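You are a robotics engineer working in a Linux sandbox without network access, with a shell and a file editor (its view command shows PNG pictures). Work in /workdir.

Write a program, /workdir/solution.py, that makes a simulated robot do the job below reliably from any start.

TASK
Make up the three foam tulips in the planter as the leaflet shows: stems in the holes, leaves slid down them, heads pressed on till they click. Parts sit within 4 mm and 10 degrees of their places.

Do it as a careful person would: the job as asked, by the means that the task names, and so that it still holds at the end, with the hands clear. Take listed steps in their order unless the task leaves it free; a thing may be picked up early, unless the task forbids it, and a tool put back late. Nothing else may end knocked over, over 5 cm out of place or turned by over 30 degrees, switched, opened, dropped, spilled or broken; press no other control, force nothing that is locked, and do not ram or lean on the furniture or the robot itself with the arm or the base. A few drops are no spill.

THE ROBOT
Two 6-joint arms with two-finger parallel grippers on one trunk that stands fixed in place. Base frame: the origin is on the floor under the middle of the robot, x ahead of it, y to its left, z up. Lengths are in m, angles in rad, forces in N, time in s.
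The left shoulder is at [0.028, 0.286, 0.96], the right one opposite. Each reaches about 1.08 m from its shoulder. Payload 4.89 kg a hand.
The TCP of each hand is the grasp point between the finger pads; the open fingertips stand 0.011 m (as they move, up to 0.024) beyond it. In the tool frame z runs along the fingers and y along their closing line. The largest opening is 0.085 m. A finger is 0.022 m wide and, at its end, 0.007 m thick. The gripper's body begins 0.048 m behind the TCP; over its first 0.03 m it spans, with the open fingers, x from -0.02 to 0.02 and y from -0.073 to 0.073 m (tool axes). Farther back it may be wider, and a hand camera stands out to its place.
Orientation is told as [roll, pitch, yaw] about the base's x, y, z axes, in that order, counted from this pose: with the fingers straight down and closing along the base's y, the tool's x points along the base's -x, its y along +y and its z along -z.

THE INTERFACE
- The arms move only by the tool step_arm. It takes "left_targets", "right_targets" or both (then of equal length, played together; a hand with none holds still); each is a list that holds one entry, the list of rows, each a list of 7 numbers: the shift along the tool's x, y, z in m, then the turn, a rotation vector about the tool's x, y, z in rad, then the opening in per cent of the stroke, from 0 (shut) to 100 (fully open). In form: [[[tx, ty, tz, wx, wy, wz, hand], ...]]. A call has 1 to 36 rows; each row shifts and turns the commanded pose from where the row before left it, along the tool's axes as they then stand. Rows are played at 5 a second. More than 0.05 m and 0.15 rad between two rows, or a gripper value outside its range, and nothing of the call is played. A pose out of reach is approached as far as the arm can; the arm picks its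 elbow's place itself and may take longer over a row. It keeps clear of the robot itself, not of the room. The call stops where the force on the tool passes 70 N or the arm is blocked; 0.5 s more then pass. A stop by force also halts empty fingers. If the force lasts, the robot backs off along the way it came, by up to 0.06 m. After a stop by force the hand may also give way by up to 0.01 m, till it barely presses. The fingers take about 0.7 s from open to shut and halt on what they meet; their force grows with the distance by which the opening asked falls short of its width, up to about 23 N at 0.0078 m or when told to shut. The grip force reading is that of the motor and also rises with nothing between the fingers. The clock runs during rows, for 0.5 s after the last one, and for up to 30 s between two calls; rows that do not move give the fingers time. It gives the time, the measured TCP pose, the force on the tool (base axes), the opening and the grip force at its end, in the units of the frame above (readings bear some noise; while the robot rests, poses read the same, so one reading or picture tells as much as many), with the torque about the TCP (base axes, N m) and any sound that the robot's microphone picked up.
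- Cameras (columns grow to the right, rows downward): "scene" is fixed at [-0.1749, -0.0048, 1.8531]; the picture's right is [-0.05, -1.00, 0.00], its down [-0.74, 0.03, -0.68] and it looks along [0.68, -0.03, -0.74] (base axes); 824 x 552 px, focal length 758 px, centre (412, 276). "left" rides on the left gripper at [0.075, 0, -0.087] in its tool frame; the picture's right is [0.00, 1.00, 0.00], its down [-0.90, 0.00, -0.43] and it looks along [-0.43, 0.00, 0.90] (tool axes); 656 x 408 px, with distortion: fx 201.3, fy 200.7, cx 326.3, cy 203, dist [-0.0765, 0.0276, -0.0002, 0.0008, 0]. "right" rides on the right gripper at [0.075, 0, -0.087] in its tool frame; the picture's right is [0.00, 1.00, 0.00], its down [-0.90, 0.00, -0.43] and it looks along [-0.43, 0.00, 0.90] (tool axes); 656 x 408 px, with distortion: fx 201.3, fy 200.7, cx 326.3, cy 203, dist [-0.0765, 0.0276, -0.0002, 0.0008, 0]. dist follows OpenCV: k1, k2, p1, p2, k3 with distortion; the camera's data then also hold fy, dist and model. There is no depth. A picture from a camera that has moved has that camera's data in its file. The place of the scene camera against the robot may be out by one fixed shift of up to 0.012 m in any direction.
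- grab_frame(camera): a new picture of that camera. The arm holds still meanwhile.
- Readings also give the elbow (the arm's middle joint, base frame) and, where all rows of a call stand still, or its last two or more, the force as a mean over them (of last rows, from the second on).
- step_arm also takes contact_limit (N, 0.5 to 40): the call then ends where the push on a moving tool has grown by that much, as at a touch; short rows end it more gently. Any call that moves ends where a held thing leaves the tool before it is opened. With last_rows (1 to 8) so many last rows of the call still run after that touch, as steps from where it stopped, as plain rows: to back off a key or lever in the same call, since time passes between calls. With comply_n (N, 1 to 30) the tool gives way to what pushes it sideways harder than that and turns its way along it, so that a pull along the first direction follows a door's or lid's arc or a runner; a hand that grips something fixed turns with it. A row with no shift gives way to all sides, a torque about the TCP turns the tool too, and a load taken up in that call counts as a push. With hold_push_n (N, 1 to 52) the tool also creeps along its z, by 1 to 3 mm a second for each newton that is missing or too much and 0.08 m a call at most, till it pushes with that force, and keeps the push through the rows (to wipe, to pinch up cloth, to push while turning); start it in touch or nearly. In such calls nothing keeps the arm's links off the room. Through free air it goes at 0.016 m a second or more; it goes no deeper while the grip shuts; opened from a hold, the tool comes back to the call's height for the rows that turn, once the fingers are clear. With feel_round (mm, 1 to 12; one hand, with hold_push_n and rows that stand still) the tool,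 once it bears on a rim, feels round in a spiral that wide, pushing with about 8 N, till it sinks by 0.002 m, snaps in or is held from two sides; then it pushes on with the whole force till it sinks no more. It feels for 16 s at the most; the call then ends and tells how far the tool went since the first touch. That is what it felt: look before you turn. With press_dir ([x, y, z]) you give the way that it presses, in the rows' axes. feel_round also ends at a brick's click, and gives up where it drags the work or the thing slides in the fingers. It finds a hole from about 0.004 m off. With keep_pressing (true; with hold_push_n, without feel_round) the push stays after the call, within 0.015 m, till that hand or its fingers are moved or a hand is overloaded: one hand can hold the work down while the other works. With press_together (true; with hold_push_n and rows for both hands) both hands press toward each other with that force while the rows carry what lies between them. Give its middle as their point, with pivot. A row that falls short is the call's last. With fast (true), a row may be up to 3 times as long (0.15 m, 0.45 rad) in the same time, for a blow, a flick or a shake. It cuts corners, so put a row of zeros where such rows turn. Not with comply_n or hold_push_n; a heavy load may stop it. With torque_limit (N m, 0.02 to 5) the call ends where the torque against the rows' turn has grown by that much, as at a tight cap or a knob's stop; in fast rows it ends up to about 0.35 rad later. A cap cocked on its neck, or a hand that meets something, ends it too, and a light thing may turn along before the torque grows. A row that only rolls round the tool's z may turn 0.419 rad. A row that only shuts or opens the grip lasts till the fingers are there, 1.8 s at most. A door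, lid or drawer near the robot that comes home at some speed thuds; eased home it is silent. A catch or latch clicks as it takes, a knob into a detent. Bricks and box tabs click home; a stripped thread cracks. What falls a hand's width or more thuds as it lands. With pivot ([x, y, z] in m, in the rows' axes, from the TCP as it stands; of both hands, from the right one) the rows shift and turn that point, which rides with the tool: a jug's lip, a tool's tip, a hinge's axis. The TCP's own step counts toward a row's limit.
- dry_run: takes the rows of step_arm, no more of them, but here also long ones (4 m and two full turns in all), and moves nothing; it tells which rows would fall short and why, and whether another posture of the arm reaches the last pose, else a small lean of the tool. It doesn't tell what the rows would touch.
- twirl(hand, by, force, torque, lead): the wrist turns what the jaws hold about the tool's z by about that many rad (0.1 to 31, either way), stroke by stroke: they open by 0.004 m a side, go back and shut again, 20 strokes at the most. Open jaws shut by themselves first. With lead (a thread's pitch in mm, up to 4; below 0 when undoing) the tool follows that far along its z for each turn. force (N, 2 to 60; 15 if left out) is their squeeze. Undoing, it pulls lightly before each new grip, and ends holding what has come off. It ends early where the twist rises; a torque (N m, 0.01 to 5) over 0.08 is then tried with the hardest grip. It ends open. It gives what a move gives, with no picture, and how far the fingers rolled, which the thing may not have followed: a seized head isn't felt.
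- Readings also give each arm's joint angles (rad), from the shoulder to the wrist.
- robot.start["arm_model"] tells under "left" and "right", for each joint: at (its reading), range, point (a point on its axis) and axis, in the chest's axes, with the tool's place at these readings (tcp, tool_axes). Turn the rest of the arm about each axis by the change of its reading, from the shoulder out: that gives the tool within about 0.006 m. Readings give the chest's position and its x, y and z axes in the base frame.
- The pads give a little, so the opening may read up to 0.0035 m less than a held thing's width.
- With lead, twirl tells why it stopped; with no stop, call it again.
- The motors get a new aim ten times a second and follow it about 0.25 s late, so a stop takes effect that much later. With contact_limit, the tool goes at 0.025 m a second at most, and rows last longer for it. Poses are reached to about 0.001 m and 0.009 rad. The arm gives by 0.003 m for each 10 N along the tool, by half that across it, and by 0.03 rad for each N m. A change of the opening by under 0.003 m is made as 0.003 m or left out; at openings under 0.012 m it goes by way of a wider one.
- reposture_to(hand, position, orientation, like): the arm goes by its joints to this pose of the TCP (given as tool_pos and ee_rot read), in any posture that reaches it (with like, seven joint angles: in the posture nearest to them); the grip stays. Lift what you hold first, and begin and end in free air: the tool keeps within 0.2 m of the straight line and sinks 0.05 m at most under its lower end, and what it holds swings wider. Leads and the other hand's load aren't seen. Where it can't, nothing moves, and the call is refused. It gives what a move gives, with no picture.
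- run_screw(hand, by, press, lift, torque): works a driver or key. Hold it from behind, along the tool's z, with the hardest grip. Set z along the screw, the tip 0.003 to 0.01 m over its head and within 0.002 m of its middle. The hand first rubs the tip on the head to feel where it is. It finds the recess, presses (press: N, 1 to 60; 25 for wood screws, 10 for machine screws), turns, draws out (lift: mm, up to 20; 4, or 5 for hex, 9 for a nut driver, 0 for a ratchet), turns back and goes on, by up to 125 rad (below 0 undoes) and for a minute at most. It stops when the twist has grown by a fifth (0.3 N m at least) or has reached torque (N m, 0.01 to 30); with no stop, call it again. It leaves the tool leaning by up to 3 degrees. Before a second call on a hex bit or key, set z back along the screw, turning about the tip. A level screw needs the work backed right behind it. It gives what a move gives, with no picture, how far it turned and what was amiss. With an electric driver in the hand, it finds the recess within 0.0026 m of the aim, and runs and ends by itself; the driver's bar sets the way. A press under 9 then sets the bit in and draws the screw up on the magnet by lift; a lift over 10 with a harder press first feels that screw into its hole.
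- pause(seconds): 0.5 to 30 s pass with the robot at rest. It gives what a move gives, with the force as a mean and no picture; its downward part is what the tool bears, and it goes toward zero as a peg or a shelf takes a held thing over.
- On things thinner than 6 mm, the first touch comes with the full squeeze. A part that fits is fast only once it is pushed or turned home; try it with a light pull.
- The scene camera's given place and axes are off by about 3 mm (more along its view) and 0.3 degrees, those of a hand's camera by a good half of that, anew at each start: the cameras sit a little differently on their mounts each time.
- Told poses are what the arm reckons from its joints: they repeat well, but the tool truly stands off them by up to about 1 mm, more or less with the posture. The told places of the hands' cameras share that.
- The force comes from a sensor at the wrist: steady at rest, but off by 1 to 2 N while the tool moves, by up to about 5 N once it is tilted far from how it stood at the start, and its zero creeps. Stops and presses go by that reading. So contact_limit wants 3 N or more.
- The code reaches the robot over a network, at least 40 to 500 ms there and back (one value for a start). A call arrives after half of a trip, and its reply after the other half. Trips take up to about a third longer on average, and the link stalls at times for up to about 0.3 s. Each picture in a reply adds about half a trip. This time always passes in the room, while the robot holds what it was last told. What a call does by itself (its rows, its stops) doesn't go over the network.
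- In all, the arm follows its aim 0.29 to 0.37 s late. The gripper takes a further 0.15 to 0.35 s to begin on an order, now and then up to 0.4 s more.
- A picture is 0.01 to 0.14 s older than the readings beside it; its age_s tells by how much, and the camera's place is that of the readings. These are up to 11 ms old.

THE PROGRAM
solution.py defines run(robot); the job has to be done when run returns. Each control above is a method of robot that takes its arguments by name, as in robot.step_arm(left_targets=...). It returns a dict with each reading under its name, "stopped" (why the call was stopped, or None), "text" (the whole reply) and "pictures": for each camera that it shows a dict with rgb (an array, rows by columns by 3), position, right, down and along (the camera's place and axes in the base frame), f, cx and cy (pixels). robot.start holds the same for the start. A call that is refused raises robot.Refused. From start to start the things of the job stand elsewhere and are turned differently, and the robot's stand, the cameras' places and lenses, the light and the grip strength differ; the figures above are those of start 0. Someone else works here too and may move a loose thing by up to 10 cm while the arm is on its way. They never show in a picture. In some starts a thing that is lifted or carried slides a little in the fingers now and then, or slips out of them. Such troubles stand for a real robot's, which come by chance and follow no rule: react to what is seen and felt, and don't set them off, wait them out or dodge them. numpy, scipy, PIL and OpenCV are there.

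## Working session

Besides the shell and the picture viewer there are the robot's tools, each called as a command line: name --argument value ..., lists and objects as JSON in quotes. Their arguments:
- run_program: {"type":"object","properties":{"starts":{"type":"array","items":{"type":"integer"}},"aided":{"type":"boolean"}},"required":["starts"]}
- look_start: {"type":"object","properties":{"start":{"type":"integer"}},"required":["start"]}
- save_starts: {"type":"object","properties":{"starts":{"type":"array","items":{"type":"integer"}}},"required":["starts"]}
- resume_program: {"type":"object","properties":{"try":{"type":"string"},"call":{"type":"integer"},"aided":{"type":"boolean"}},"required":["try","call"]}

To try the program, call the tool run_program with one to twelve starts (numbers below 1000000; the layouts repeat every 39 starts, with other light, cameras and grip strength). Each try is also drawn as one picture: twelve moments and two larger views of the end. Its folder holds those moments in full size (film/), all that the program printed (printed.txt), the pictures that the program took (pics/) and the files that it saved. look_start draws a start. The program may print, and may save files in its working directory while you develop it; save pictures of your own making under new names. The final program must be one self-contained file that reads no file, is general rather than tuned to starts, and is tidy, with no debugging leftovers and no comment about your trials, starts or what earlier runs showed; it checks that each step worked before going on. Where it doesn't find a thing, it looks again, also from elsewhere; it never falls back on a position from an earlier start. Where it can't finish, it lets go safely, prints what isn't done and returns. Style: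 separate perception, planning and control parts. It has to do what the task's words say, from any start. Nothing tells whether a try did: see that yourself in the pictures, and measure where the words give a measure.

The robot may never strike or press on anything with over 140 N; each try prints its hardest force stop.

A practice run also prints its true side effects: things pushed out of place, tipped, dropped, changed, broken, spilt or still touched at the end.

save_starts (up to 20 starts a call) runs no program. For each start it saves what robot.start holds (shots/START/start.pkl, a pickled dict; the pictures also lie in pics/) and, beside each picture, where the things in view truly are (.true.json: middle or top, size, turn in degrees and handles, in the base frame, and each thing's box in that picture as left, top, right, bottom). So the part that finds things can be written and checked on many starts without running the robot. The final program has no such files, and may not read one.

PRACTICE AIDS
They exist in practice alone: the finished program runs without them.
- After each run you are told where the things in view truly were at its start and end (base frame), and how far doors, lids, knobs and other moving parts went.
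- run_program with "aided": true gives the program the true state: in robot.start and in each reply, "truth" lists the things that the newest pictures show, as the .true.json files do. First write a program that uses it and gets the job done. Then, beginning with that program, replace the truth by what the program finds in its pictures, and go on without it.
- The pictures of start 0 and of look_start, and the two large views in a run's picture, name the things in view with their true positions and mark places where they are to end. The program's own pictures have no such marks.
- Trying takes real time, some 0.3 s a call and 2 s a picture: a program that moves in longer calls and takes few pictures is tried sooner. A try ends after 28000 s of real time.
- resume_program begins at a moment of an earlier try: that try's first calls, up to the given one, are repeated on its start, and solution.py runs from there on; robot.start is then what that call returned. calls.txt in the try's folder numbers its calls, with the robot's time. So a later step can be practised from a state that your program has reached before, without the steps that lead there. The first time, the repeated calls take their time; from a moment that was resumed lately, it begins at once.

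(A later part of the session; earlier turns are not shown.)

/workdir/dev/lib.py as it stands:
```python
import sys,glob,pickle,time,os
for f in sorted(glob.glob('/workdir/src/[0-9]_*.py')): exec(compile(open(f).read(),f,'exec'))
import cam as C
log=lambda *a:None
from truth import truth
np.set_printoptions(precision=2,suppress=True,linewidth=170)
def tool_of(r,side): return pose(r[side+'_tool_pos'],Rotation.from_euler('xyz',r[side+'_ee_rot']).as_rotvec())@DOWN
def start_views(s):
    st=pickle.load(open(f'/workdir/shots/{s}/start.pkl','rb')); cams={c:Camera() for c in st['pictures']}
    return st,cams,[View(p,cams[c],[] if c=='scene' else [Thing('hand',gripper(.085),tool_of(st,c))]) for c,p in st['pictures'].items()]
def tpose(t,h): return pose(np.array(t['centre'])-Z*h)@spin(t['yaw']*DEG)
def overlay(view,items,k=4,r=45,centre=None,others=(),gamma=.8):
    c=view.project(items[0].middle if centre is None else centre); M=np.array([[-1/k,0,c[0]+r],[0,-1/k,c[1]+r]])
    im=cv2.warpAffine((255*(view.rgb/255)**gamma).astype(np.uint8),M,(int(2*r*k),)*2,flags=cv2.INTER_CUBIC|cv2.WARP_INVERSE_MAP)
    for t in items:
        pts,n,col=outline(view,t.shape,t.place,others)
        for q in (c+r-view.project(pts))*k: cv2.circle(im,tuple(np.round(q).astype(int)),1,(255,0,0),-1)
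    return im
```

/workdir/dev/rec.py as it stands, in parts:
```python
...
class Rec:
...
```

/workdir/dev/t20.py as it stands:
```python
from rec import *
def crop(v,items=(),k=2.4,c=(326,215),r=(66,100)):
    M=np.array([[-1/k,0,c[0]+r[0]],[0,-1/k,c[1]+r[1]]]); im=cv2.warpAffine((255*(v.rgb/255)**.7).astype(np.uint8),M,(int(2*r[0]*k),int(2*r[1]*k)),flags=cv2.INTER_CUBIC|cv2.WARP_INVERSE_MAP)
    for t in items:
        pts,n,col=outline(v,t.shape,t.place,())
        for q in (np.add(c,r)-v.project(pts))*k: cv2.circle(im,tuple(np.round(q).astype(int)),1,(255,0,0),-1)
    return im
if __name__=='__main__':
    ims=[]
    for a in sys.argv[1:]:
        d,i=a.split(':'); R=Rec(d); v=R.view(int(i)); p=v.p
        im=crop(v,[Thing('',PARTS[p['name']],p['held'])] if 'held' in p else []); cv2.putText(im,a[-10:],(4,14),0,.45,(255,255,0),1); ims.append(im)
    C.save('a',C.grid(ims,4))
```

View /workdir/view/a.png

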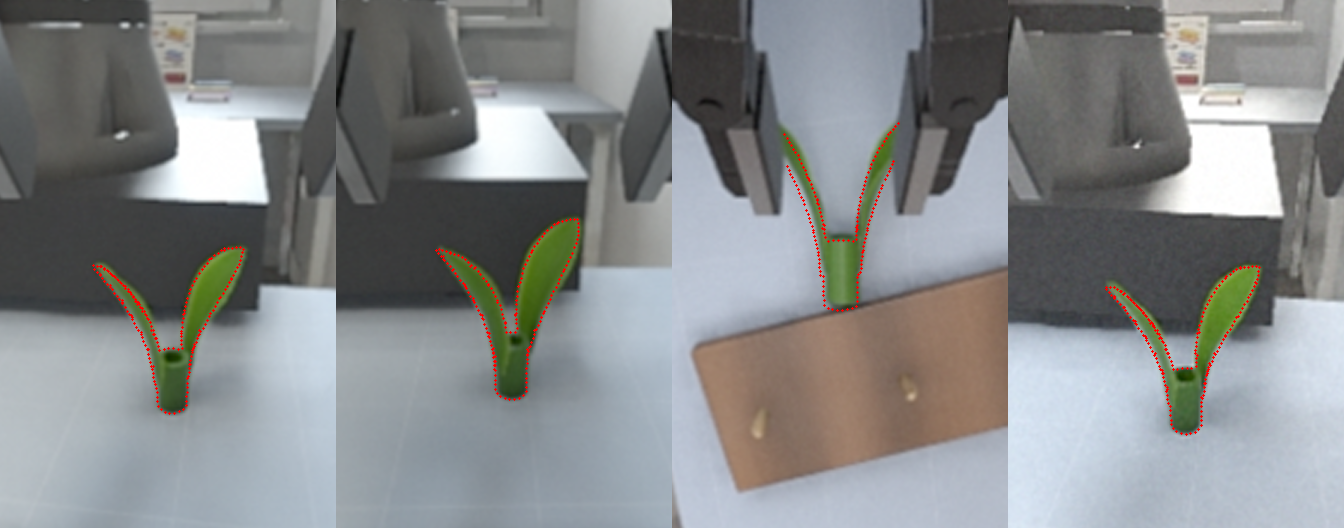

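```bash
cd /workdir/dev && grep -v '    mv' ../runs/020_start53/log.txt | awk '$1>=133 && $1<=175' | grep -E 'leaf' | grep -v stock | cut -c1-130; python - <<'E'
from rec import *
R=Rec('020_start53')
for j in (11,36,37,38,40,41,42,46,47,48):
    print(j,[(t['centre'],t['yaw'],t['tilt']) for t in R.pics[j]['truth'] if 'sleeve' in t['name'] and t['centre'][2]<.76 and t['tilt']>20])
E
grep -h 'PICK <leaf.*t8[0-9]' ../runs/0*/log.txt | cut -c1-100; grep -h -A8 'PICK <leaf.*t8[0-9]' ../runs/02*/log.txt | grep -c missed
```

```text
133 p37 SETBACK the fingers missed the leaf part
153 p46   cand leaf 0.60 0.81 <leaf e[-0.1 -1.4 1.1] t87.0/87.0>
153 p46 PICK <leaf e[-0.1 -1.4 1.1] t87.0/87.0> 4.25 slant 70.00 w 19.00
156 p47   refit 0.91 1.00 <leaf e[-0.8 -0.1 1.1] t87.0/87.0>
162 p48   held 0.79 None 20.90 <leaf e[-0.3 -0.2 2.1] t85.6/87.0> d [-0.8 -0.8 -0.1]
164 p49   held 0.76 None 20.90 <leaf e[-1.3 -2.0 2.6] t61.7/65.0> d [-0.1 -1.0 -0.6]
166 p50   held 0.67 None 20.90 <leaf e[0.5 -4.7 -1.4] t2.9/2.0 y0.6> d [-0.6 -0.3 1.1]
168 p51   held 0.64 None 20.90 <leaf e[1.3 -5.2 -1.0] t1.1/5.0 y0.0> d [0.1 0.0 -0.1]
174 p52   measure ('leaf', 2) 0.83 [0.9] <leaf e[-0.4 -2.3 -0.1] t0.5/0.0 y-0.1> off 1.02 -1.23
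11 [([0.362, 0.123, 0.729], -141.0, 87)]
36 [([0.362, 0.123, 0.729], -141.0, 87)]
37 [([0.362, 0.123, 0.729], -141.0, 87)]
38 [([0.364, 0.218, 0.729], -138.0, 87)]
40 [([0.364, 0.218, 0.729], -138.0, 87)]
41 [([0.364, 0.218, 0.729], -138.0, 87)]
42 [([0.364, 0.218, 0.729], -138.0, 87)]
46 [([0.364, 0.218, 0.729], -138.0, 87)]
47 [([0.364, 0.218, 0.729], -138.0, 87)]
48 []
144 p48 PICK <leaf e[1.8 0.4 -0.6] t86.6/87.0> 2 7.25 70.00
124 p36 PICK <leaf e[0.7 0.8 -0.6] t87.6/87.0> 4.07 slant 50.00 w 19.00
220 p70 PICK <leaf e[0.7 -1.0 -0.9] t87.7/87.0> 16.89 slant 70.48 w 54.70
252 p81 PICK <leaf e[-0.2 -0.8 -0.6] t87.3/87.0> 4.33 slant 40.00 w 19.00
242 p80 PICK <leaf e[-0.3 1.7 -0.7] t87.0/87.0> 7.12 slant 80.00 w 19.00
276 p91 PICK <leaf e[0.3 0.6 -1.2] t86.8/87.0> 6.79 slant 40.00 w 19.00
177 p55 PICK <leaf e[0.9 1.7 -1.7] t87.5/87.0> 17.75 slant 121.47 w 54.73
211 p66 PICK <leaf e[-0.5 0.3 -0.6] t83.2/87.0> 5.32 slant 60.00 w 19.00
235 p76 PICK <leaf e[0.3 0.2 -0.4] t86.6/87.0> 3.42 slant 40.00 w 19.00
122 p36 PICK <leaf e[-0.7 -2.5 0.8] t87.0/87.0> 6.35 slant 70.00 w 19.00
124 p36 PICK <leaf e[0.6 -1.7 1.0] t87.0/87.0> 4.01 slant 50.00 w 19.00
153 p46 PICK <leaf e[-0.1 -1.4 1.1] t87.0/87.0> 4.25 slant 70.00 w 19.00
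0
```

```bash
cd /workdir && wc -l src/*.py && cat src/1_geometry.py src/2_kit.py && cat src/4_planning.py
```

```text
   191 src/1_geometry.py
    92 src/2_kit.py
   619 src/3_perception.py
   436 src/4_planning.py
   120 src/5_control.py
   541 src/6_job.py
  1999 total
"""Make up three foam tulips in their planter, as the leaflet shows.

The parts of this file, in order: geometry, the kit and the hand, perception,
planning, control, and the job that ties them together. Poses are 4x4 matrices
in the base frame and may be stacked; lengths are in m and angles in rad.
"""
import contextlib
import functools
import itertools
import operator
from dataclasses import dataclass

import cv2
import numpy as np
from scipy.optimize import least_squares
from scipy.spatial import ConvexHull, cKDTree
from scipy.spatial.transform import Rotation

# =============================================================================
# Geometry
# =============================================================================

MM = 0.001
DEG = np.pi / 180
X, Y, Z = np.eye(3)
inv = np.linalg.inv
norm = functools.partial(np.linalg.norm, axis=-1)
first = operator.itemgetter(0)


def pose(position=(0, 0, 0), turn=(0, 0, 0)):
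    """The pose with this position and rotation vector."""
    position, turn = np.broadcast_arrays(np.asarray(position, float), np.asarray(turn, float))
    stack = position.shape[:-1]
    out = np.zeros(stack + (4, 4))
    out[..., :3, :3] = Rotation.from_rotvec(turn.reshape(-1, 3).copy()).as_matrix().reshape(stack + (3, 3))
    out[..., :3, 3] = position
    out[..., 3, 3] = 1
    return out


def rise(height):
    return pose(np.multiply.outer(height, Z))


def spin(angle):
    return pose(turn=np.multiply.outer(angle, Z))


def lean(angle):
    return pose(turn=np.multiply.outer(angle, Y))


def origin(place):
    return place[..., :3, 3]


def axis(place):
    return place[..., :3, 2]


def heading(place):
    return np.arctan2(place[..., 1, 0], place[..., 0, 0])


def tilt(place):
    return np.arccos(np.clip(place[..., 2, 2], -1, 1))


def is_lying(place):
    return tilt(place) > 25 * DEG


def turn_of(place):
    """The rotation vector of a pose."""
    vectors = Rotation.from_matrix(place[..., :3, :3].reshape(-1, 3, 3)).as_rotvec()
    return vectors.reshape(place.shape[:-2] + (3,))


def at(position, place):
    """A pose turned like `place` that stands at `position`."""
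    return pose(position - origin(place)) @ place


def apply(place, points):
    return points @ np.swapaxes(place[..., :3, :3], -1, -2) + place[..., None, :3, 3]


def wrap(angle, period=2 * np.pi):
    return (angle + period / 2) % period - period / 2


def ramp(value, low, high):
    """0 at `low`, rising evenly to 1 at `high`."""
    return np.clip((value - low) / (high - low), 0, 1)


def between(start, end, count):
    """`count` poses on the straight way from `start` to `end`, the last one being `end`."""
    share = np.arange(1, count + 1)[:, None] / count
    step = inv(start) @ end
    return start @ pose(share * origin(step), share * turn_of(step))


def paced(path, step, turn, eased=False):
    """Poses along a path, its first left out, at most `step` and `turn` apart. Eased, they crowd at both ends."""
    moves = inv(path[:-1]) @ path[1:]
    times = np.append(0, np.cumsum(np.maximum(norm(origin(moves)) / step, norm(turn_of(moves)) / turn) + 1e-9))
    marks = np.linspace(0, 1, int(times[-1] * (1.5 if eased else 1)) + 2)[1:]
    marks = times[-1] * (marks ** 2 * (3 - 2 * marks) if eased else marks)
    index = np.searchsorted(times, marks).clip(1, len(moves)) - 1
    share = ((marks - times[index]) / np.diff(times)[index])[:, None]
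    return path[index] @ pose(share * origin(moves[index]), share * turn_of(moves[index]))


class Shape:
    """A rigid body made of convex pieces, each given as (colour, corner points in mm)."""

    def __init__(self, pieces, spacing=5 * MM):
        self.colours = np.array([colour for colour, _ in pieces])
        self.corners = [np.asarray(corners, float) * MM for _, corners in pieces]
        self.hulls = [ConvexHull(corners) for corners in self.corners]
        faces = [np.unique(hull.equations.round(5), axis=0) for hull in self.hulls]
        self.faces = np.vstack(faces)
        self.first_face = np.cumsum([0] + [len(f) for f in faces[:-1]])
        self.spacing = spacing
        every = np.vstack(self.corners)
        self.middle = (every.min(0) + every.max(0)) / 2
        self.radius = norm(every - self.middle).max()

    def cloud(self):
        """Points spread over the surface."""
        points = []
        for hull in self.hulls:
            for triangle in hull.points[hull.simplices]:
                steps = int(1.5 * norm(triangle - np.roll(triangle, 1, 0)).max() / self.spacing) + 1
                i, j = np.triu_indices(steps + 1)
                points.append(np.column_stack([i, j - i, steps - j]) / steps @ triangle)
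        points = np.vstack(points)
        points = points[np.argsort(-norm(points - self.middle))]
        return points[np.unique(np.round(points / self.spacing), axis=0, return_index=True)[1]]

    def distance(self, points):
        """How far points lie outside the body at least (negative inside)."""
        heights = self.faces[:, :3] @ points.T + self.faces[:, 3:]
        return np.min([part.max(0) for part in np.split(heights, self.first_face[1:])], axis=0)

    def hits(self, start, rays):
        """At what multiple of each ray it enters each piece (inf where it misses)."""
        slope = rays @ self.faces[:, :3].T
        crossing = -(self.faces[:, :3] @ start + self.faces[:, 3]) / np.where(slope == 0, 1e-12, slope)
        enter = np.maximum.reduceat(np.where(slope < 0, crossing, 0), self.first_face, axis=1)
        leave = np.minimum.reduceat(np.where(slope < 0, np.inf, crossing), self.first_face, axis=1)
        return np.where(enter < leave, enter, np.inf)


def box(xs, ys, zs):
    return np.array(list(itertools.product(xs, ys, zs)), float)


def lathe(profile, centre=(0, 0), sides=16):
    """The corners of a round body with the profile [(radius, height), ...]."""
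    angles = np.arange(sides) * 2 * np.pi / sides
    return np.array([(centre[0] + r * np.cos(a), centre[1] + r * np.sin(a), z) for r, z in profile for a in angles])


def rounded_box(length, width, corner, zs):
    return np.vstack([lathe([(corner, z) for z in zs], (sx * (length / 2 - corner), sy * (width / 2 - corner)))
                      for sx in (-1, 1) for sy in (-1, 1)])


def prism(outline_yz, half_width):
    return np.array([(x, y, z) for x in (-half_width, half_width) for y, z in outline_yz], float)


@dataclass(eq=False)
class Thing:
    name: str
    shape: Shape
    place: np.ndarray

    @property
    def middle(self):
        return apply(self.place, self.shape.middle[None])[0]

    @property
    def cloud(self):
        return apply(self.place, self.shape.cloud)


# =============================================================================
# The kit and the hand. A thing's frame stands at the middle of its foot, z up.
# =============================================================================

TABLE_TOP = 0.72
TABLE_SIZE = (0.94, 0.44)
RACK_HEIGHT = 32 * MM
SOIL_HEIGHT = 56 * MM
HOLE_SPACING = 50 * MM
HOLE_DEPTHS = (48 * MM, 28 * MM, 48 * MM)
STEM_LENGTH = 140 * MM
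HEAD_HEIGHT = 59 * MM
HEAD_SOCKET = 14 * MM

BLADE = np.array([  # rows of one edge, the midrib and the other edge, from the root to the tip
    [(7.4, 0.5, 12.6), (8.0, 0, 12.6), (7.2, -0.5, 12.6)],
    [(6.5, 5.4, 22.2), (8.8, 0, 21.8), (5.7, -5.0, 22.3)],
    [(6.9, 8.0, 32.0), (10.6, 0, 31.1), (6.6, -7.8, 32.1)],
    [(8.4, 9.4, 42.0), (13.3, 0, 40.3), (9.1, -9.6, 41.7)],
    [(11.3, 9.7, 52.1), (17.0, 0, 49.6), (13.3, -10.4, 51.2)],
    [(14.8, 9.1, 60.0), (20.5, 0, 57.0), (17.6, -10.2, 58.5)],
    [(19.5, 7.5, 67.5), (24.7, 0, 64.4), (22.6, -8.9, 65.6)],
    [(24.2, 5.2, 72.6), (28.2, 0, 69.9), (26.8, -6.5, 70.8)],
    [(30.5, 0.4, 74.7), (31.1, 0, 74.3), (30.7, -0.5, 74.6)]])
BLOOM = [(6.5, 13), (10.1, 15.5), (14.7, 20.5), (17.1, 27), (17.3, 35), (16.5, 44), (14, 53), (11, 58.5)]

PARTS = {
    'stem': Shape([('green', lathe([(2.4, 0), (3, 1), (3, 126)])),
                   ('pale', lathe([(3, 126), (3, 135.5), (2.3, 138.5), (0.9, 140)]))], 4 * MM),
    'leaf': Shape([('green', lathe([(6.9, 0), (6.9, 25.5)]))]
                  + [('green', BLADE[i:i + 2].reshape(-1, 3) * (side, side, 1))
                     for side in (1, -1) for i in range(len(BLADE) - 1)], 4 * MM),
    **{colour: Shape([('green', lathe([(6.2, 0), (6.2, 14)])), (colour, lathe(BLOOM))])
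       for colour in ('pink', 'yellow', 'white')}}
HEADS = ('pink', 'yellow', 'white')
LYING_TILT = {'stem': 90 * DEG, 'leaf': 87 * DEG, **dict.fromkeys(HEADS, 97 * DEG)}


def squashed(shape, direction, width):
    """A soft shape as it looks when it is squeezed to `width` along a direction."""
    give = max(0, 1 - width / np.ptp(np.vstack(shape.corners) @ direction))
    return Shape([(colour, (corners - give * np.outer((corners - shape.middle) @ direction, direction)) / MM)
                  for colour, corners in zip(shape.colours, shape.corners)])


TABLE = Shape([('table', box((-470, 470), (-220, 220), (-20, 0)))])
PLANTER = Shape([('cream', rounded_box(164, 74, 6, (0, 58)))], 7 * MM)
SOIL = Shape([('soil', rounded_box(155, 65, 4, (56.5, 57)))])
RACK = Shape([('wood', box((-84, 84), (-28, 28), (0, 32)))], 7 * MM)
BOARD = Shape([('wood', box((-84, 84), (-35, 35), (0, 10)))]
              + [('wood', box((x - 3, x + 3), (-3, 3), (10, 26))) for x in (-56, 0, 56)], 7 * MM)
LEAFLET = Shape([('cream', prism([(0, 0), (153, 265), (193, 0)], 210))], 12 * MM)

# What the leaflet shows. The planter's x runs from left to right as seen from its printed side,
# its holes are counted that way, and turns are counted from it.
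STEPS = [(name, hole) for name in ('stem', 'leaf') for hole in (0, 2, 1)] + [('pink', 0), ('white', 2), ('yellow', 1)]
LEAF_TURN = 64 * DEG

STROKE = 85 * MM
PAD_LENGTH = 37.5 * MM
DOWN = lean(np.pi)


def fingertip(gap):
    """How far the fingertips stand beyond the TCP at this opening."""
    swing = np.arcsin(gap / (2 * 57.5 * MM) - np.sin(5.7 * DEG))
    return 11 * MM + 57.5 * MM * (np.cos(swing) - np.cos(39.8 * DEG))


def gripper(gap):
    """The hand's shape in the tool frame at this opening."""
    return _gripper(round(gap / MM))


@functools.cache
def _gripper(gap):
    inner, tip = gap / 2, fingertip(gap * MM) / MM
    finger = [prism([(inner, tip), (inner + 7, tip), (inner + 9, tip - 38), (inner, tip - 38)], 11),
              prism([(inner + 7, tip - 17), (inner + 13, tip - 22), (inner + 32, tip - 48), (inner + 30, tip - 56),
                     (inner + 4, tip - 50), (inner + 4, tip - 38)], 13.5),
              prism([(inner + 4, tip - 41), (inner + 12, tip - 37), (inner + 20, tip - 44), (21, -81), (7, -75)], 19.5),
              prism([(inner + 32, tip - 47), (inner + 19, tip - 52), (30, -88), (62 + inner * 0.27, -63 - inner * 0.4),
                     (58, -58 - inner * 0.8)], 13.5)]
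    body = [prism([(-13, -70), (13, -70), (38, -80), (38, -100), (-38, -100), (-38, -80)], 30),
            prism([(-14, -50), (14, -50), (20, -75), (-20, -75)], 18),
            lathe([(44, -100), (44, -250)], sides=8),
            box((-64, -30), (-24, 24), (-145, -88))]
    camera = [box((40, 80), (-8, 8), (-128, -102)), box((62, 102), (-15, 15), (-120, -82))]
    return Shape([('hand', piece * (1, side, 1)) for piece in finger for side in (1, -1)]
                 + [('hand', piece) for piece in body + camera], 12 * MM)


# =============================================================================
# Planning
# =============================================================================

ROOMY = 20 * MM          # clearances are not measured beyond this
STANDOFF = 70 * MM       # how far before a grasp the hand stops for a last look
HOVER = 25 * MM          # how far over its socket a part is lined up
SLIP = 20 * MM           # how far a load may have slid down unnoticed
EYE = np.array([75, 0, -87]) * MM
PINCH_POINT = np.array([25, 0, 67]) * MM    # where a blade is pinched to turn a leaf
PINCH_GAP, PINCH_OPENING = 15 * MM, 36 * MM
PINCH_PLAY = 3.5 * DEG   # by how much a pinched leaf lags behind the fingers
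TRUNK = Shape([('robot', box((-170, 180), (-560, 560), (0, 810))), ('robot', box((-140, -40), (-40, 40), (0, 1900)))])


# For each kind of part: the heights over its foot at which it may be held for fitting, and its width there.
GRIPS = {'stem': ((116 * MM, 100 * MM), 6 * MM), 'leaf': ((25 * MM, 31 * MM, 14 * MM), 19 * MM),
         **dict.fromkeys(HEADS, ((35 * MM,), 34.5 * MM))}


def opening_for(width):
    """The opening with which the fingers come to a thing of this width and leave it."""
    return np.clip(width + 12 * MM, 24 * MM, STROKE)


def squeeze_for(name, width):
    """The opening to ask for so as to hold a part firmly. The heads are soft and give a good deal."""
    squeeze = width - (13 * MM if name in HEADS else 6.5 * MM)
    return squeeze * (squeeze > 5 * MM)


@dataclass
class Grasp:
    cost: float
    part: Thing
    tool: np.ndarray
    width: float

    @property
    def standoff(self):
        return self.tool @ rise(-STANDOFF)

    @property
    def load(self):
        place = inv(self.tool) @ self.part.place
        if self.part.name != 'leaf':    # The y of a round part is counted along the fingers' closing line.
            place = place @ spin(np.arctan2(-place[1, 0], place[1, 1]))
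        return Load(self.part.name, self.part.shape, place, self.width, -self.tool[2, :3], place)


@dataclass(eq=False)
class Load(Thing):
    """A part in the fingers. Its poses, and where down was at the last look, are counted in the tool frame."""
    width: float
    down: np.ndarray
    expected: np.ndarray    # where to look for it next
    sure: bool = True
    failures: int = 0

    @property
    def release(self):
        """The opening that lets it go. A leaf held high up or across its blades would catch on a finger."""
        tips = inv(self.place) @ rise(fingertip(self.width))
        catches = self.name == 'leaf' and (tips[2, 3] > 19 * MM or abs(tips[0, 1]) > 0.5 or self.failures)
        return max(opening_for(self.width), 70 * MM if catches else 0)


class Bench:
    """Where everything is believed to be."""

    def __init__(self, table, leaflet, planter):
        self.table = Thing('table', TABLE, table)
        self.leaflet = Thing('leaflet', LEAFLET, leaflet)
        self.planter = Thing('planter', PLANTER, planter)
        self.holders, self.loose = [], []
        self.fitted = {}
        self.surveyed = False

    def things(self, but=()):
        every = [self.leaflet, self.planter, *self.holders, *self.loose, *self.fitted.values()]
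        return [thing for thing in every if thing not in but]

    def move_planter(self, place):
        for part in self.fitted.values():
            part.place = place @ inv(self.planter.place) @ part.place
        self.planter.place = place
< truncated lines 378-494 >
...5, 0.105]) + 20 * MM
        room.append((norm(balls[:, :, None] - others) - radii[:, None] - other_radii).min((1, 2)))

        things = [*bench.things([*close, *gone]), *close]
        clouds = [thing.cloud for thing in things]
        points, counts = np.vstack(clouds), [len(cloud) for cloud in clouds]
        margins = np.repeat([8 * MM * (thing is bench.leaflet) for thing in things], counts)
        scales = np.concatenate([np.repeat([4 if thing in close else 1 for thing in things], counts), np.ones(len(others) + 12)])
        tree = cKDTree(points)
        room.append((tree.query(balls, distance_upper_bound=0.15)[0] - radii).min(1) - 10 * MM)
        if load is not None:
            carried = apply(tools @ load.place, load.shape.cloud[::3])
            carried = np.hstack([carried, carried - SLIP * Z])
            room += [tree.query(carried, distance_upper_bound=2 * ROOMY)[0].min(1) - 5 * MM,
                     carried[..., 2].min(1) - floor]
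        room = np.minimum(np.min(room, axis=0), ROOMY)

        bounds = np.vstack(hand.corners)
        low, high = bounds.min(0) - ROOMY, bounds.max(0) + ROOMY
        for i in np.flatnonzero(room > 0):
            local = apply(inv(tools[i]), np.vstack([points, others, balls[i, :12]]))
            size = np.concatenate([margins, other_radii, radii[:12]])
            near = ((local > low - size[:, None]) & (local < high + size[:, None])).all(1)
            if near.any():
                room[i] = min(room[i], ((hand.distance(local[near]) - size[near]) * scales[near]).min())
        return room

    def rate(self, tools, stages, close=(), gone=(), load=None):
        """The cost of working at each tool pose. A stage is (shift in the base frame, way back along the tool, gap)."""
        joints, cost = self.model.solve(tools)
        cost += 0.15 * np.abs(joints - self.arm.joints)[:, 5]
        room = np.full(len(tools), ROOMY)
        for shift, back, gap in stages:
            live = np.flatnonzero(np.isfinite(cost) & (room > 0))
            if len(live):
                moved = pose(shift) @ tools[live] @ rise(-back)
                there, strain = self.model.solve(moved, joints[live])
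                cost[live] += np.where(np.isfinite(strain), 0, np.inf)
                room[live] = np.minimum(room[live], self.clearance(moved, there, gap, close, gone, load))
        return np.where(room > 0, cost + 12 * ramp(room, 11 * MM, 0) ** 2, np.inf)

    def rate_grasps(self, part, tools, width):
        """The cost of coming to a part at each tool pose, and of lifting it."""
        opening = opening_for(width)
        stages = [(0 * Z, back * MM, opening) for back in (0, 15, 35, 70)] + [(up * MM * Z, 0, opening) for up in (25, 60)]
        return self.rate(tools, stages, [part])

    def grasps(self, part):
        """The grasps in which a part can go on to be fitted, grouped by how it then sits in the hand."""
        (heights, width), lying = GRIPS[part.name], is_lying(part.place)
        frame = part.place
        if part.name == 'leaf':
            turns = np.array([0, 180, 90, 270, 75, 105, 255, 285][:8 if lying else 2]) * DEG
        else:
            turns = np.arange(0, 360, 15) * DEG
            frame = frame @ spin(np.arctan2(-frame[2, 1], -frame[2, 0]) if lying else 0)
        slants = np.array([40, 50, 60, 70, 80] if lying else [0, 15, 30, 45, 55]) * DEG
        turn, slant, height = np.array(list(itertools.product(turns, slants, heights))).T
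        inset = np.where(slant > 35 * DEG, 9 * MM, 17 * MM)
        tips = off_table(frame @ rise(height) @ spin(turn) @ lean(-slant) @ DOWN @ rise(inset), opening_for(width))

        spine = apply(inv(tips) @ frame @ rise(height), np.outer(np.arange(-20, 20) * MM, Z))
        bite = on_pads(spine).sum(1) * MM
        keep = (bite > 5.5 * MM) & (tilt(tips @ DOWN) < 58 * DEG) & (np.abs(tips[:, 2, 1]) < 0.35)
        if part.name == 'leaf':
            keep &= (height < 20 * MM) == (slant > 35 * DEG)
        tools, groups = tips @ rise(-fingertip(squeeze_for(part.name, width))), {}
        cost = (slant / (20 * DEG) + 2 * ramp(bite, 16 * MM, 6 * MM) + 5 * np.abs(tools[:, 2, 1])
                + 0.3 * (height != heights[0]) + np.where(keep, 0, np.inf))
        if keep.any():
            cost[keep] += self.rate_grasps(part, tools[keep], width)
        for i in np.argsort(cost)[:np.isfinite(cost).sum()]:
            groups.setdefault((slant[i], height[i], round(turn[i] / DEG) % 180 * (part.name == 'leaf')),
                              Grasp(cost[i], part, tools[i], width))
        return list(groups.values())

    def holds(self, part):
        """Grasps at any spot and any way round, which do for carrying a part to another place."""
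        cloud = part.cloud
        spots = np.vstack([part.middle, apply(part.place, max(probes(part.shape).values(), key=len)[:10])])
        turn, slant, spot = np.array(list(itertools.product(range(0, 360, 15), (0, 20, 40), range(len(spots))))).T
        tips = pose(spots[spot]) @ spin(heading(part.place) + turn * DEG) @ lean(-slant * DEG) @ DOWN @ rise(12 * MM)
        tips, widths, cost = off_table(tips, 0), np.zeros(len(tips)), np.full(len(tips), np.inf)
        for i, local in enumerate(apply(inv(tips), cloud)):
            held, wider = local[on_pads(local, -2 * MM)], local[on_pads(local, 2 * MM)]
            if len(held) > 10:
                low, high = held[:, 1].min(), held[:, 1].max()
                near, far = held[held[:, 1] < low + 1.2 * MM, ::2], held[held[:, 1] > high - 1.2 * MM, ::2]
                skew = norm(near[:, None] - far).min() / (high - low + 1 * MM)
                if skew < 0.3 and np.ptp(wider[:, 1]) < min(high - low + 2 * MM, STROKE - 10 * MM):
                    tips[i], widths[i] = tips[i] @ pose((low + high) / 2 * Y), high - low
                    lever = norm((origin(tips[i] @ rise(-12 * MM)) - part.middle)[:2])
                    cost[i] = 3 + 3 * is_lying(part.place) + 5 * skew + slant[i] / 20 + lever / (8 * MM)
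        tools, classes = tips @ rise(-fingertip(squeeze_for(part.name, widths))), np.ceil(widths / (4 * MM)) * 4 * MM
        for width in np.unique(classes[np.isfinite(cost)]):
            chosen = np.isfinite(cost) & (classes == width)
            cost[chosen] += self.rate_grasps(part, tools[chosen], width)
        return [Grasp(cost[i], part, tools[i], widths[i]) for i in np.flatnonzero(np.isfinite(cost))]

    def placing(self, load, gone=()):
        """The best hole for a load and the best turn about it, as (cost, hole, turn)."""
        best = (np.inf, None, None)
        turns = np.arange(0, 360, 180 if load.name == 'leaf' else 15) * DEG
        for hole in self.bench.open_holes(load.name):
            socket, depth = self.bench.socket(load.name, hole)
            stages = ([(0 * Z, back * MM, load.release) for back in (0, 20, 50)]
                      + [(up * Z, 0, load.width) for up in (depth, depth + HOVER)])
            close = [self.bench.fitted['stem', hole]] if load.name != 'stem' else []
            cost = self.rate(socket @ rise(-depth) @ spin(turns) @ inv(load.place), stages, close, gone)
            if cost.min() < best[0] - 0.5:
                best = (cost.min(), hole, turns[cost.argmin()])
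        return best

    def plan(self, part):
        """The best grasp for bringing a part to its place, as (cost, grasp); the cost is inf if there is none."""
        best = (np.inf, None)
        for grasp in self.grasps(part):
            if grasp.cost < best[0] - 0.5:
                cost = grasp.cost + self.placing(grasp.load, [part])[0]
                if cost < best[0] and self.can_come_to(grasp):
                    best = (cost, grasp)
        return best

    def can_come_to(self, grasp):
        return self.route(grasp.standoff, gap=opening_for(grasp.width)) is not None

    def crowding(self, clouds):
        """The cost of leaving each cloud of points on the table: it should be free, inward and near the planter."""
        bench = self.bench
        room = cKDTree(np.vstack([thing.cloud for thing in bench.things()])[:, :2]).query(clouds[..., :2])[0].min(1)
        edge = (np.array(TABLE_SIZE) / 2 - np.abs(apply(inv(bench.table.place), clouds)[..., :2])).min((1, 2))
        cost = 8 * ramp(room, 0.09, 0.01) + 3 * ramp(edge, 0.13, 0.04) + 4 * norm(clouds.mean(1) - origin(bench.planter.place))
        return np.where(np.minimum(room, edge) > 20 * MM, cost, np.inf)

    def resting_places(self, load):
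        """Ways to leave the load on the table, best first, as (tool pose, pose in which the part comes to rest).

        A stem is laid down, or leant over so that it falls the right way. Other parts are rather stood up.
        """
        spots = apply(self.bench.table.place, box(np.arange(-0.4, 0.41, 0.02), np.arange(-0.15, 0.14, 0.02), [0]))
        chosen, hanging = [], self.arm.tool @ load.place
        for spot in spots[np.argsort(self.crowding(spots[:, None]))]:
            if len(chosen) < 10 and all(norm(spot - other) > 0.05 for other in chosen):
                chosen.append(spot)
        if load.name == 'stem':
            ways = [(lean(side * 90 * DEG), -side * short * DEG, short / 8) for side in (1, -1) for short in (0, 35)]
        else:
            ways = [(np.eye(4), 0, 0)] + [(at(0 * Z, hanging), 0, 6)] * bool(is_lying(hanging))
        stages = [(0 * Z, back * MM, load.release) for back in (0, 30, 70)] + [(60 * MM * Z, 0, load.width)]
        found = []
        for (attitude, short, extra), spot in itertools.product(ways, chosen):
            rests = spin(np.arange(0, 360, 20) * DEG) @ attitude @ pose(-load.shape.middle)
            rests = pose(spot) @ rise(-apply(rests[0], load.shape.cloud)[:, 2].min()) @ rests
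            tools = rests @ lean(short) @ inv(load.place)
            slant = tilt(tools[0] @ DOWN)
            if slant < 85 * DEG:
                # A lying part is best taken up again if its top points toward the robot.
                costs = 3 * axis(rests) @ self.bench.table.place[:3, 1]
                costs += self.crowding(apply(rests, load.shape.cloud[::5])) + self.rate(tools, stages)
                best = costs.argmin()
                found.append((costs[best] + extra + 8 * ramp(slant, 45 * DEG, 80 * DEG), tools[best], rests[best]))
        return [(tool, rest) for cost, tool, rest in sorted(found, key=first) if np.isfinite(cost)]

    def pinch(self, leaf, turn):
        """A tool pose whose fingers, as they close round a blade of a fitted leaf, turn the leaf by `turn`."""
        side, slant, flip = np.array(list(itertools.product((0, 180), (0, 15, 30, 45), (0, 180)))).T * DEG
        tools = (leaf.place @ spin(turn + side) @ pose(PINCH_POINT) @ lean(slant) @ spin(flip) @ DOWN
                 @ rise(3 * MM - fingertip(PINCH_GAP)))
        stages = [(0 * Z, back * MM, gap) for back in (0, 20, 50) for gap in (PINCH_GAP, PINCH_OPENING)]
        cost = self.rate(tools, stages, gone=[leaf]) + slant / (30 * DEG)
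        return tools[cost.argmin()] if np.isfinite(cost.min()) else None

    def thumb(self, head):
        """A tool pose whose shut fingertips stand on a fitted head."""
        tools = pose(origin(head.place @ rise(HEAD_HEIGHT))) @ spin(np.arange(0, 360, 15) * DEG) @ DOWN @ rise(-fingertip(0))
        cost = self.rate(tools, [(up * MM * Z, 0, 0) for up in (-4, 50)], gone=[head])
        return tools[cost.argmin()] if np.isfinite(cost.min()) else None

    def viewpoints(self, target, distance, toward, facing=None):
        """Tool poses whose camera looks at `target` about in the direction `toward`, best first."""
        turn, slant, far = np.array(list(itertools.product(np.arange(0, 360, 15) * DEG, np.arange(-15, 50, 10) * DEG,
                                                           (1, 1.25)))).T
        sight = np.array([-0.25, 0, 0.968])
        tools = pose(target) @ spin(turn) @ lean(-slant) @ DOWN @ pose(-EYE - np.outer(distance * far, sight))
        cost = np.arccos((tools[:, :3, :3] @ sight @ toward / norm(toward)).clip(-1, 1)) / (8 * DEG) + 6 * (far - 1)
        if facing is not None:
            cost += np.abs(wrap(turn - facing)) / (25 * DEG)
        cost += self.rate(tools, [(0 * Z, 0, self.arm.gap), (0 * Z, -20 * MM, self.arm.gap)], load=self.arm.load)
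        return [tools[i] for i in np.argsort(cost)[:5] if np.isfinite(cost[i])]

    def route(self, goal, joints=None, gap=None):
        """Legs of tool poses that lead to `goal`: up, across and down. None if there is no way."""
        start, now, load, gap = self.arm.tool, self.arm.joints, self.arm.load, gap or self.arm.gap
        last = self.model.solve(goal[None])[0][0] if joints is None else joints
        ends = np.array([start, goal])
        need = min(12 * MM, self.clearance(ends, np.array([now, last]), gap, load=load).min() - 2 * MM)
        levels = TABLE_TOP + np.array([0, 15, 19, 23, 27, 31, 35, 40, 48]) / 100
        inward = (self.model.points[0] - origin(ends)) * (1, 1, 0)
        for wide, level, straight in itertools.product(dict.fromkeys([12 * MM, need]), levels, (True, False)):
            lifts = (level - ends[:, 2, 3]).clip(0)
            raised = rise(lifts) @ ends
            too_far = ~np.isfinite(self.model.solve(raised, np.array([now, last]))[1])
            raised = pose(0.6 * inward * (lifts * too_far)[:, None]) @ raised
            (begin, end), strain = self.model.solve(raised, np.array([now, last]))
            if not np.isfinite(strain[lifts > 0]).all():
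                continue
            count = int(max(norm(origin(raised[1]) - origin(raised[0])) / 0.02, np.abs(end - begin).max() / 0.07)) + 2
            seeds = np.linspace(begin, end, count)
            across = self.model.tools(seeds)
            if straight:
                across = at(np.linspace(*origin(raised), count), across)
            across[[0, -1]] = raised
            up, down = between(start, raised[0], 8), between(raised[1], goal, 8)
            path = np.concatenate([up, across, down])
            seeds = np.concatenate([np.linspace(now, begin, 8), seeds, np.linspace(end, last, 8)])
            found, strain = self.model.solve(path, seeds)
            if np.isfinite(strain[9:-9]).all() and np.abs(np.diff(found, axis=0)).max() < 0.3:
                room = self.clearance(path, found, gap, load=load)
                if room.min() > need and room[8:-8].min() > wide:
                    return [up, across, down]
        return None


def on_pads(points, margin=0):
    """Which points, counted from the middle of the fingertips, lie between the pads."""
    return (np.abs(points[..., 0]) < 11 * MM + margin) & (np.abs(points[..., 2] + PAD_LENGTH / 2) < PAD_LENGTH / 2 + margin)


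def off_table(tips, opening):
    """Raises poses of the middle of the fingertips till the fingers are clear of the table."""
    corners = box((-11 * MM, 11 * MM), np.array([-1, 1]) * (opening / 2 + 7 * MM), [0])
    return rise((TABLE_TOP + 1 * MM - apply(tips, corners)[..., 2].min(1)).clip(0)) @ tips
```

```bash
cd /workdir && cat dev/build.sh dev/ed.py dev/rec.py dev/t48.py dev/summ.sh; ls runs | tail -20
```

```text
#!/bin/bash
# build.sh final | build.sh [slide drop moved]
cd /workdir
if [ "$1" = final ]; then cat src/[0-9]_*.py | grep -v '#DEBUG' > solution.py
else cat src/[0-9]_*.py dev/shim.py | sed "s/^FAULTS = .*/FAULTS = dict(slide=${1:-0}, drop=${2:-0}, moved=${3:-0})/" > solution.py; fi
python -c "import ast;ast.parse(open('solution.py').read())" && wc -l solution.py
def sub(f,*pairs):
    import glob
    f=glob.glob('/workdir/src/%s_*.py'%f)[0] if isinstance(f,int) else f; s=open(f).read()
    for a,b in zip(pairs[::2],pairs[1::2]):
        assert s.count(a)==1,(s.count(a),a); s=s.replace(a,b)
    open(f,'w').write(s)
def cut(f,a,b,new):
    import glob
    f=glob.glob('/workdir/src/%s_*.py'%f)[0] if isinstance(f,int) else f; s=open(f).read()
    i=s.index(a); j=s.index(b,i+1) if b else len(s); open(f,'w').write(s[:i]+new+s[j:])
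from lib import *
SH={'table':TABLE,'leaflet':LEAFLET,'planter':PLANTER,'rack':RACK,'board':BOARD,**PARTS}
class FakeArm:
    def __init__(s,st,side):
        s.model=ArmModel(st,side); s.tool=tool_of(st,side); s.joints=np.array(st[side+'_joint angles'])[s.model.used]; s.gap=.085; s.side=side; s.load=None
    def goto(s,T,q=None):
        s.tool=T; s.joints=s.model.solve(T[None])[0][0] if q is None else q
class Rec:
    def __init__(s,d):
        d=glob.glob('/workdir/runs/'+d)[0]; s.r=pickle.load(open(d+'/rec.pkl','rb')); s.pics=s.r['pics']; s.start=s.r['start']; s.cams={c:Camera() for c in('scene','left','right')}
    def view(s,i,own=True):
        p=s.pics[i]; p['rgb']=cv2.imdecode(p['png'],1); c=p['side']; cam=s.cams[c]
        if own and c!='scene':
            q=[q for q in s.pics if q['side']==c][-1]
            if 'seat' in q: cam.seat=q['seat']; cam.cast=q['cast']
        hand=[] if c=='scene' else [Thing('hand',gripper(p.get('gap',.085)),p['tool'] if 'tool' in p else tool_of(s.start,c))]
        v=View(p,cam,hand); v.p=p; return v
    def bench(s,i):
        p=s.pics[i]; T=[Thing(n,SH[n],P) for n,P in p['things']]; B=Bench(T[0].place,T[1].place,T[2].place); k=len(p['fitted'])
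        rest=T[3:len(T)-k]; B.holders=[t for t in rest if t.name in('rack','board')]; B.loose=[t for t in rest if t.name in PARTS]
        B.fitted=dict(zip(p['fitted'],T[len(T)-k:])); B.surveyed=True; return B
    def planner(s,i):
        p=s.pics[i]; w=p['side']; o='left' if w=='right' else 'right'; A={k:FakeArm(s.start,k) for k in(w,o)}
        q=A[o].model.parked; A[o].goto(A[o].model.tools(q[None])[0],q); A[w].goto(p['tool']); A[w].gap=p['gap']
        return Planner(A[w],A[o],s.bench(i))
def why(P,tool,gap,close=()):
    q,st=P.model.solve(tool[None]); hand=gripper(gap); out={'strain':round(float(st[0]),1),'all':round(float(P.clearance(tool[None],q,gap,close)[0])*1e3,1)}
    out['floor']=round((apply(tool,np.vstack(hand.corners))[:,2].min()-TABLE_TOP)*1e3,1)
    balls=P.model.balls(q)[0]
    for t in P.bench.things():
        pts=apply(inv(tool),t.cloud); d=hand.distance(pts); b=(cKDTree(t.cloud).query(balls)[0]-P.model.ball_radii).min()
        if d.min()<.012: out[t.name+'@']=(round(d.min()*1e3,1),np.round(pts[d.argmin()]*1e3).tolist())
        if b<.025: out[t.name+'_arm']=round(b*1e3)
    out['trunk']=round(float((TRUNK.distance(balls[8:])-P.model.ball_radii[8:]).min())*1e3)
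    return {k:(float(v) if isinstance(v,np.floating) else v) for k,v in out.items()}
from rec import *
from t20 import crop
ims=[]
for d,i in (('020_start60',48),('020_start60',68),('020_start53',37),('013_start21',48)):
    R=Rec(d); v=R.view(i); B=R.bench(i); tool=v.p['tool']@rise(STANDOFF)
    part=min([t for t in B.loose if t.name=='leaf'],key=lambda t:norm(t.middle-origin(tool)))
    L=inv(part.place)@tool; gap=v.p['gap']-.012; tips=tool@rise(fingertip(gap-.0065))
    print(d,i,'tool in leaf: tips',origin(inv(part.place)@tips)*1e3,'z',axis(L),'y',L[:3,1],'gap',gap)
    loc=apply(inv(tips),part.cloud); h=loc[on_pads(loc,-2*MM)]; o=h[np.argsort(h[:,1])]; print('  extremes',o[:4]*1e3,o[-4:]*1e3)
    for j in (i,i+6):
        print('  truth',j,[(t['centre'],t['yaw'],t['tilt']) for t in R.pics[j]['truth'] if 'sleeve' in t['name'] and norm(t['centre']-part.middle)<.08])
    ims.append(crop(v,[part],k=2.4,c=(326,200),r=(70,110)))
C.save('a',C.grid(ims,4))
#!/bin/bash
# summ.sh RUN : short summary of each try's log
for d in /workdir/runs/$1_start*; do
  echo "== $(basename $d): calls $(tail -1 $d/log.txt | awk '{print $1, "real", $4, "cpu", $6}') picks $(grep -c PICK $d/log.txt) setdown $(grep -c 'SET DOWN' $d/log.txt) pinch $(grep -c PINCH $d/log.txt) touch $(grep -c TOUCH $d/log.txt) enter $(grep -c ENTER $d/log.txt) thud $(grep -c thud $d/log.txt) | $(tail -1 $d/printed.txt | cut -c1-100)"
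  grep -E 'SETBACK|STOP|EXC|FAULT' $d/log.txt | cut -c1-130 | head -${2:-12}
done
015_start33
015_start34
015_start35
015_start36
016_start101
017_start26
018_start101
019_start26
020_start101
020_start25
020_start26
020_start30
020_start33
020_start37
020_start38
020_start40
020_start42
020_start46
020_start53
020_start60
```

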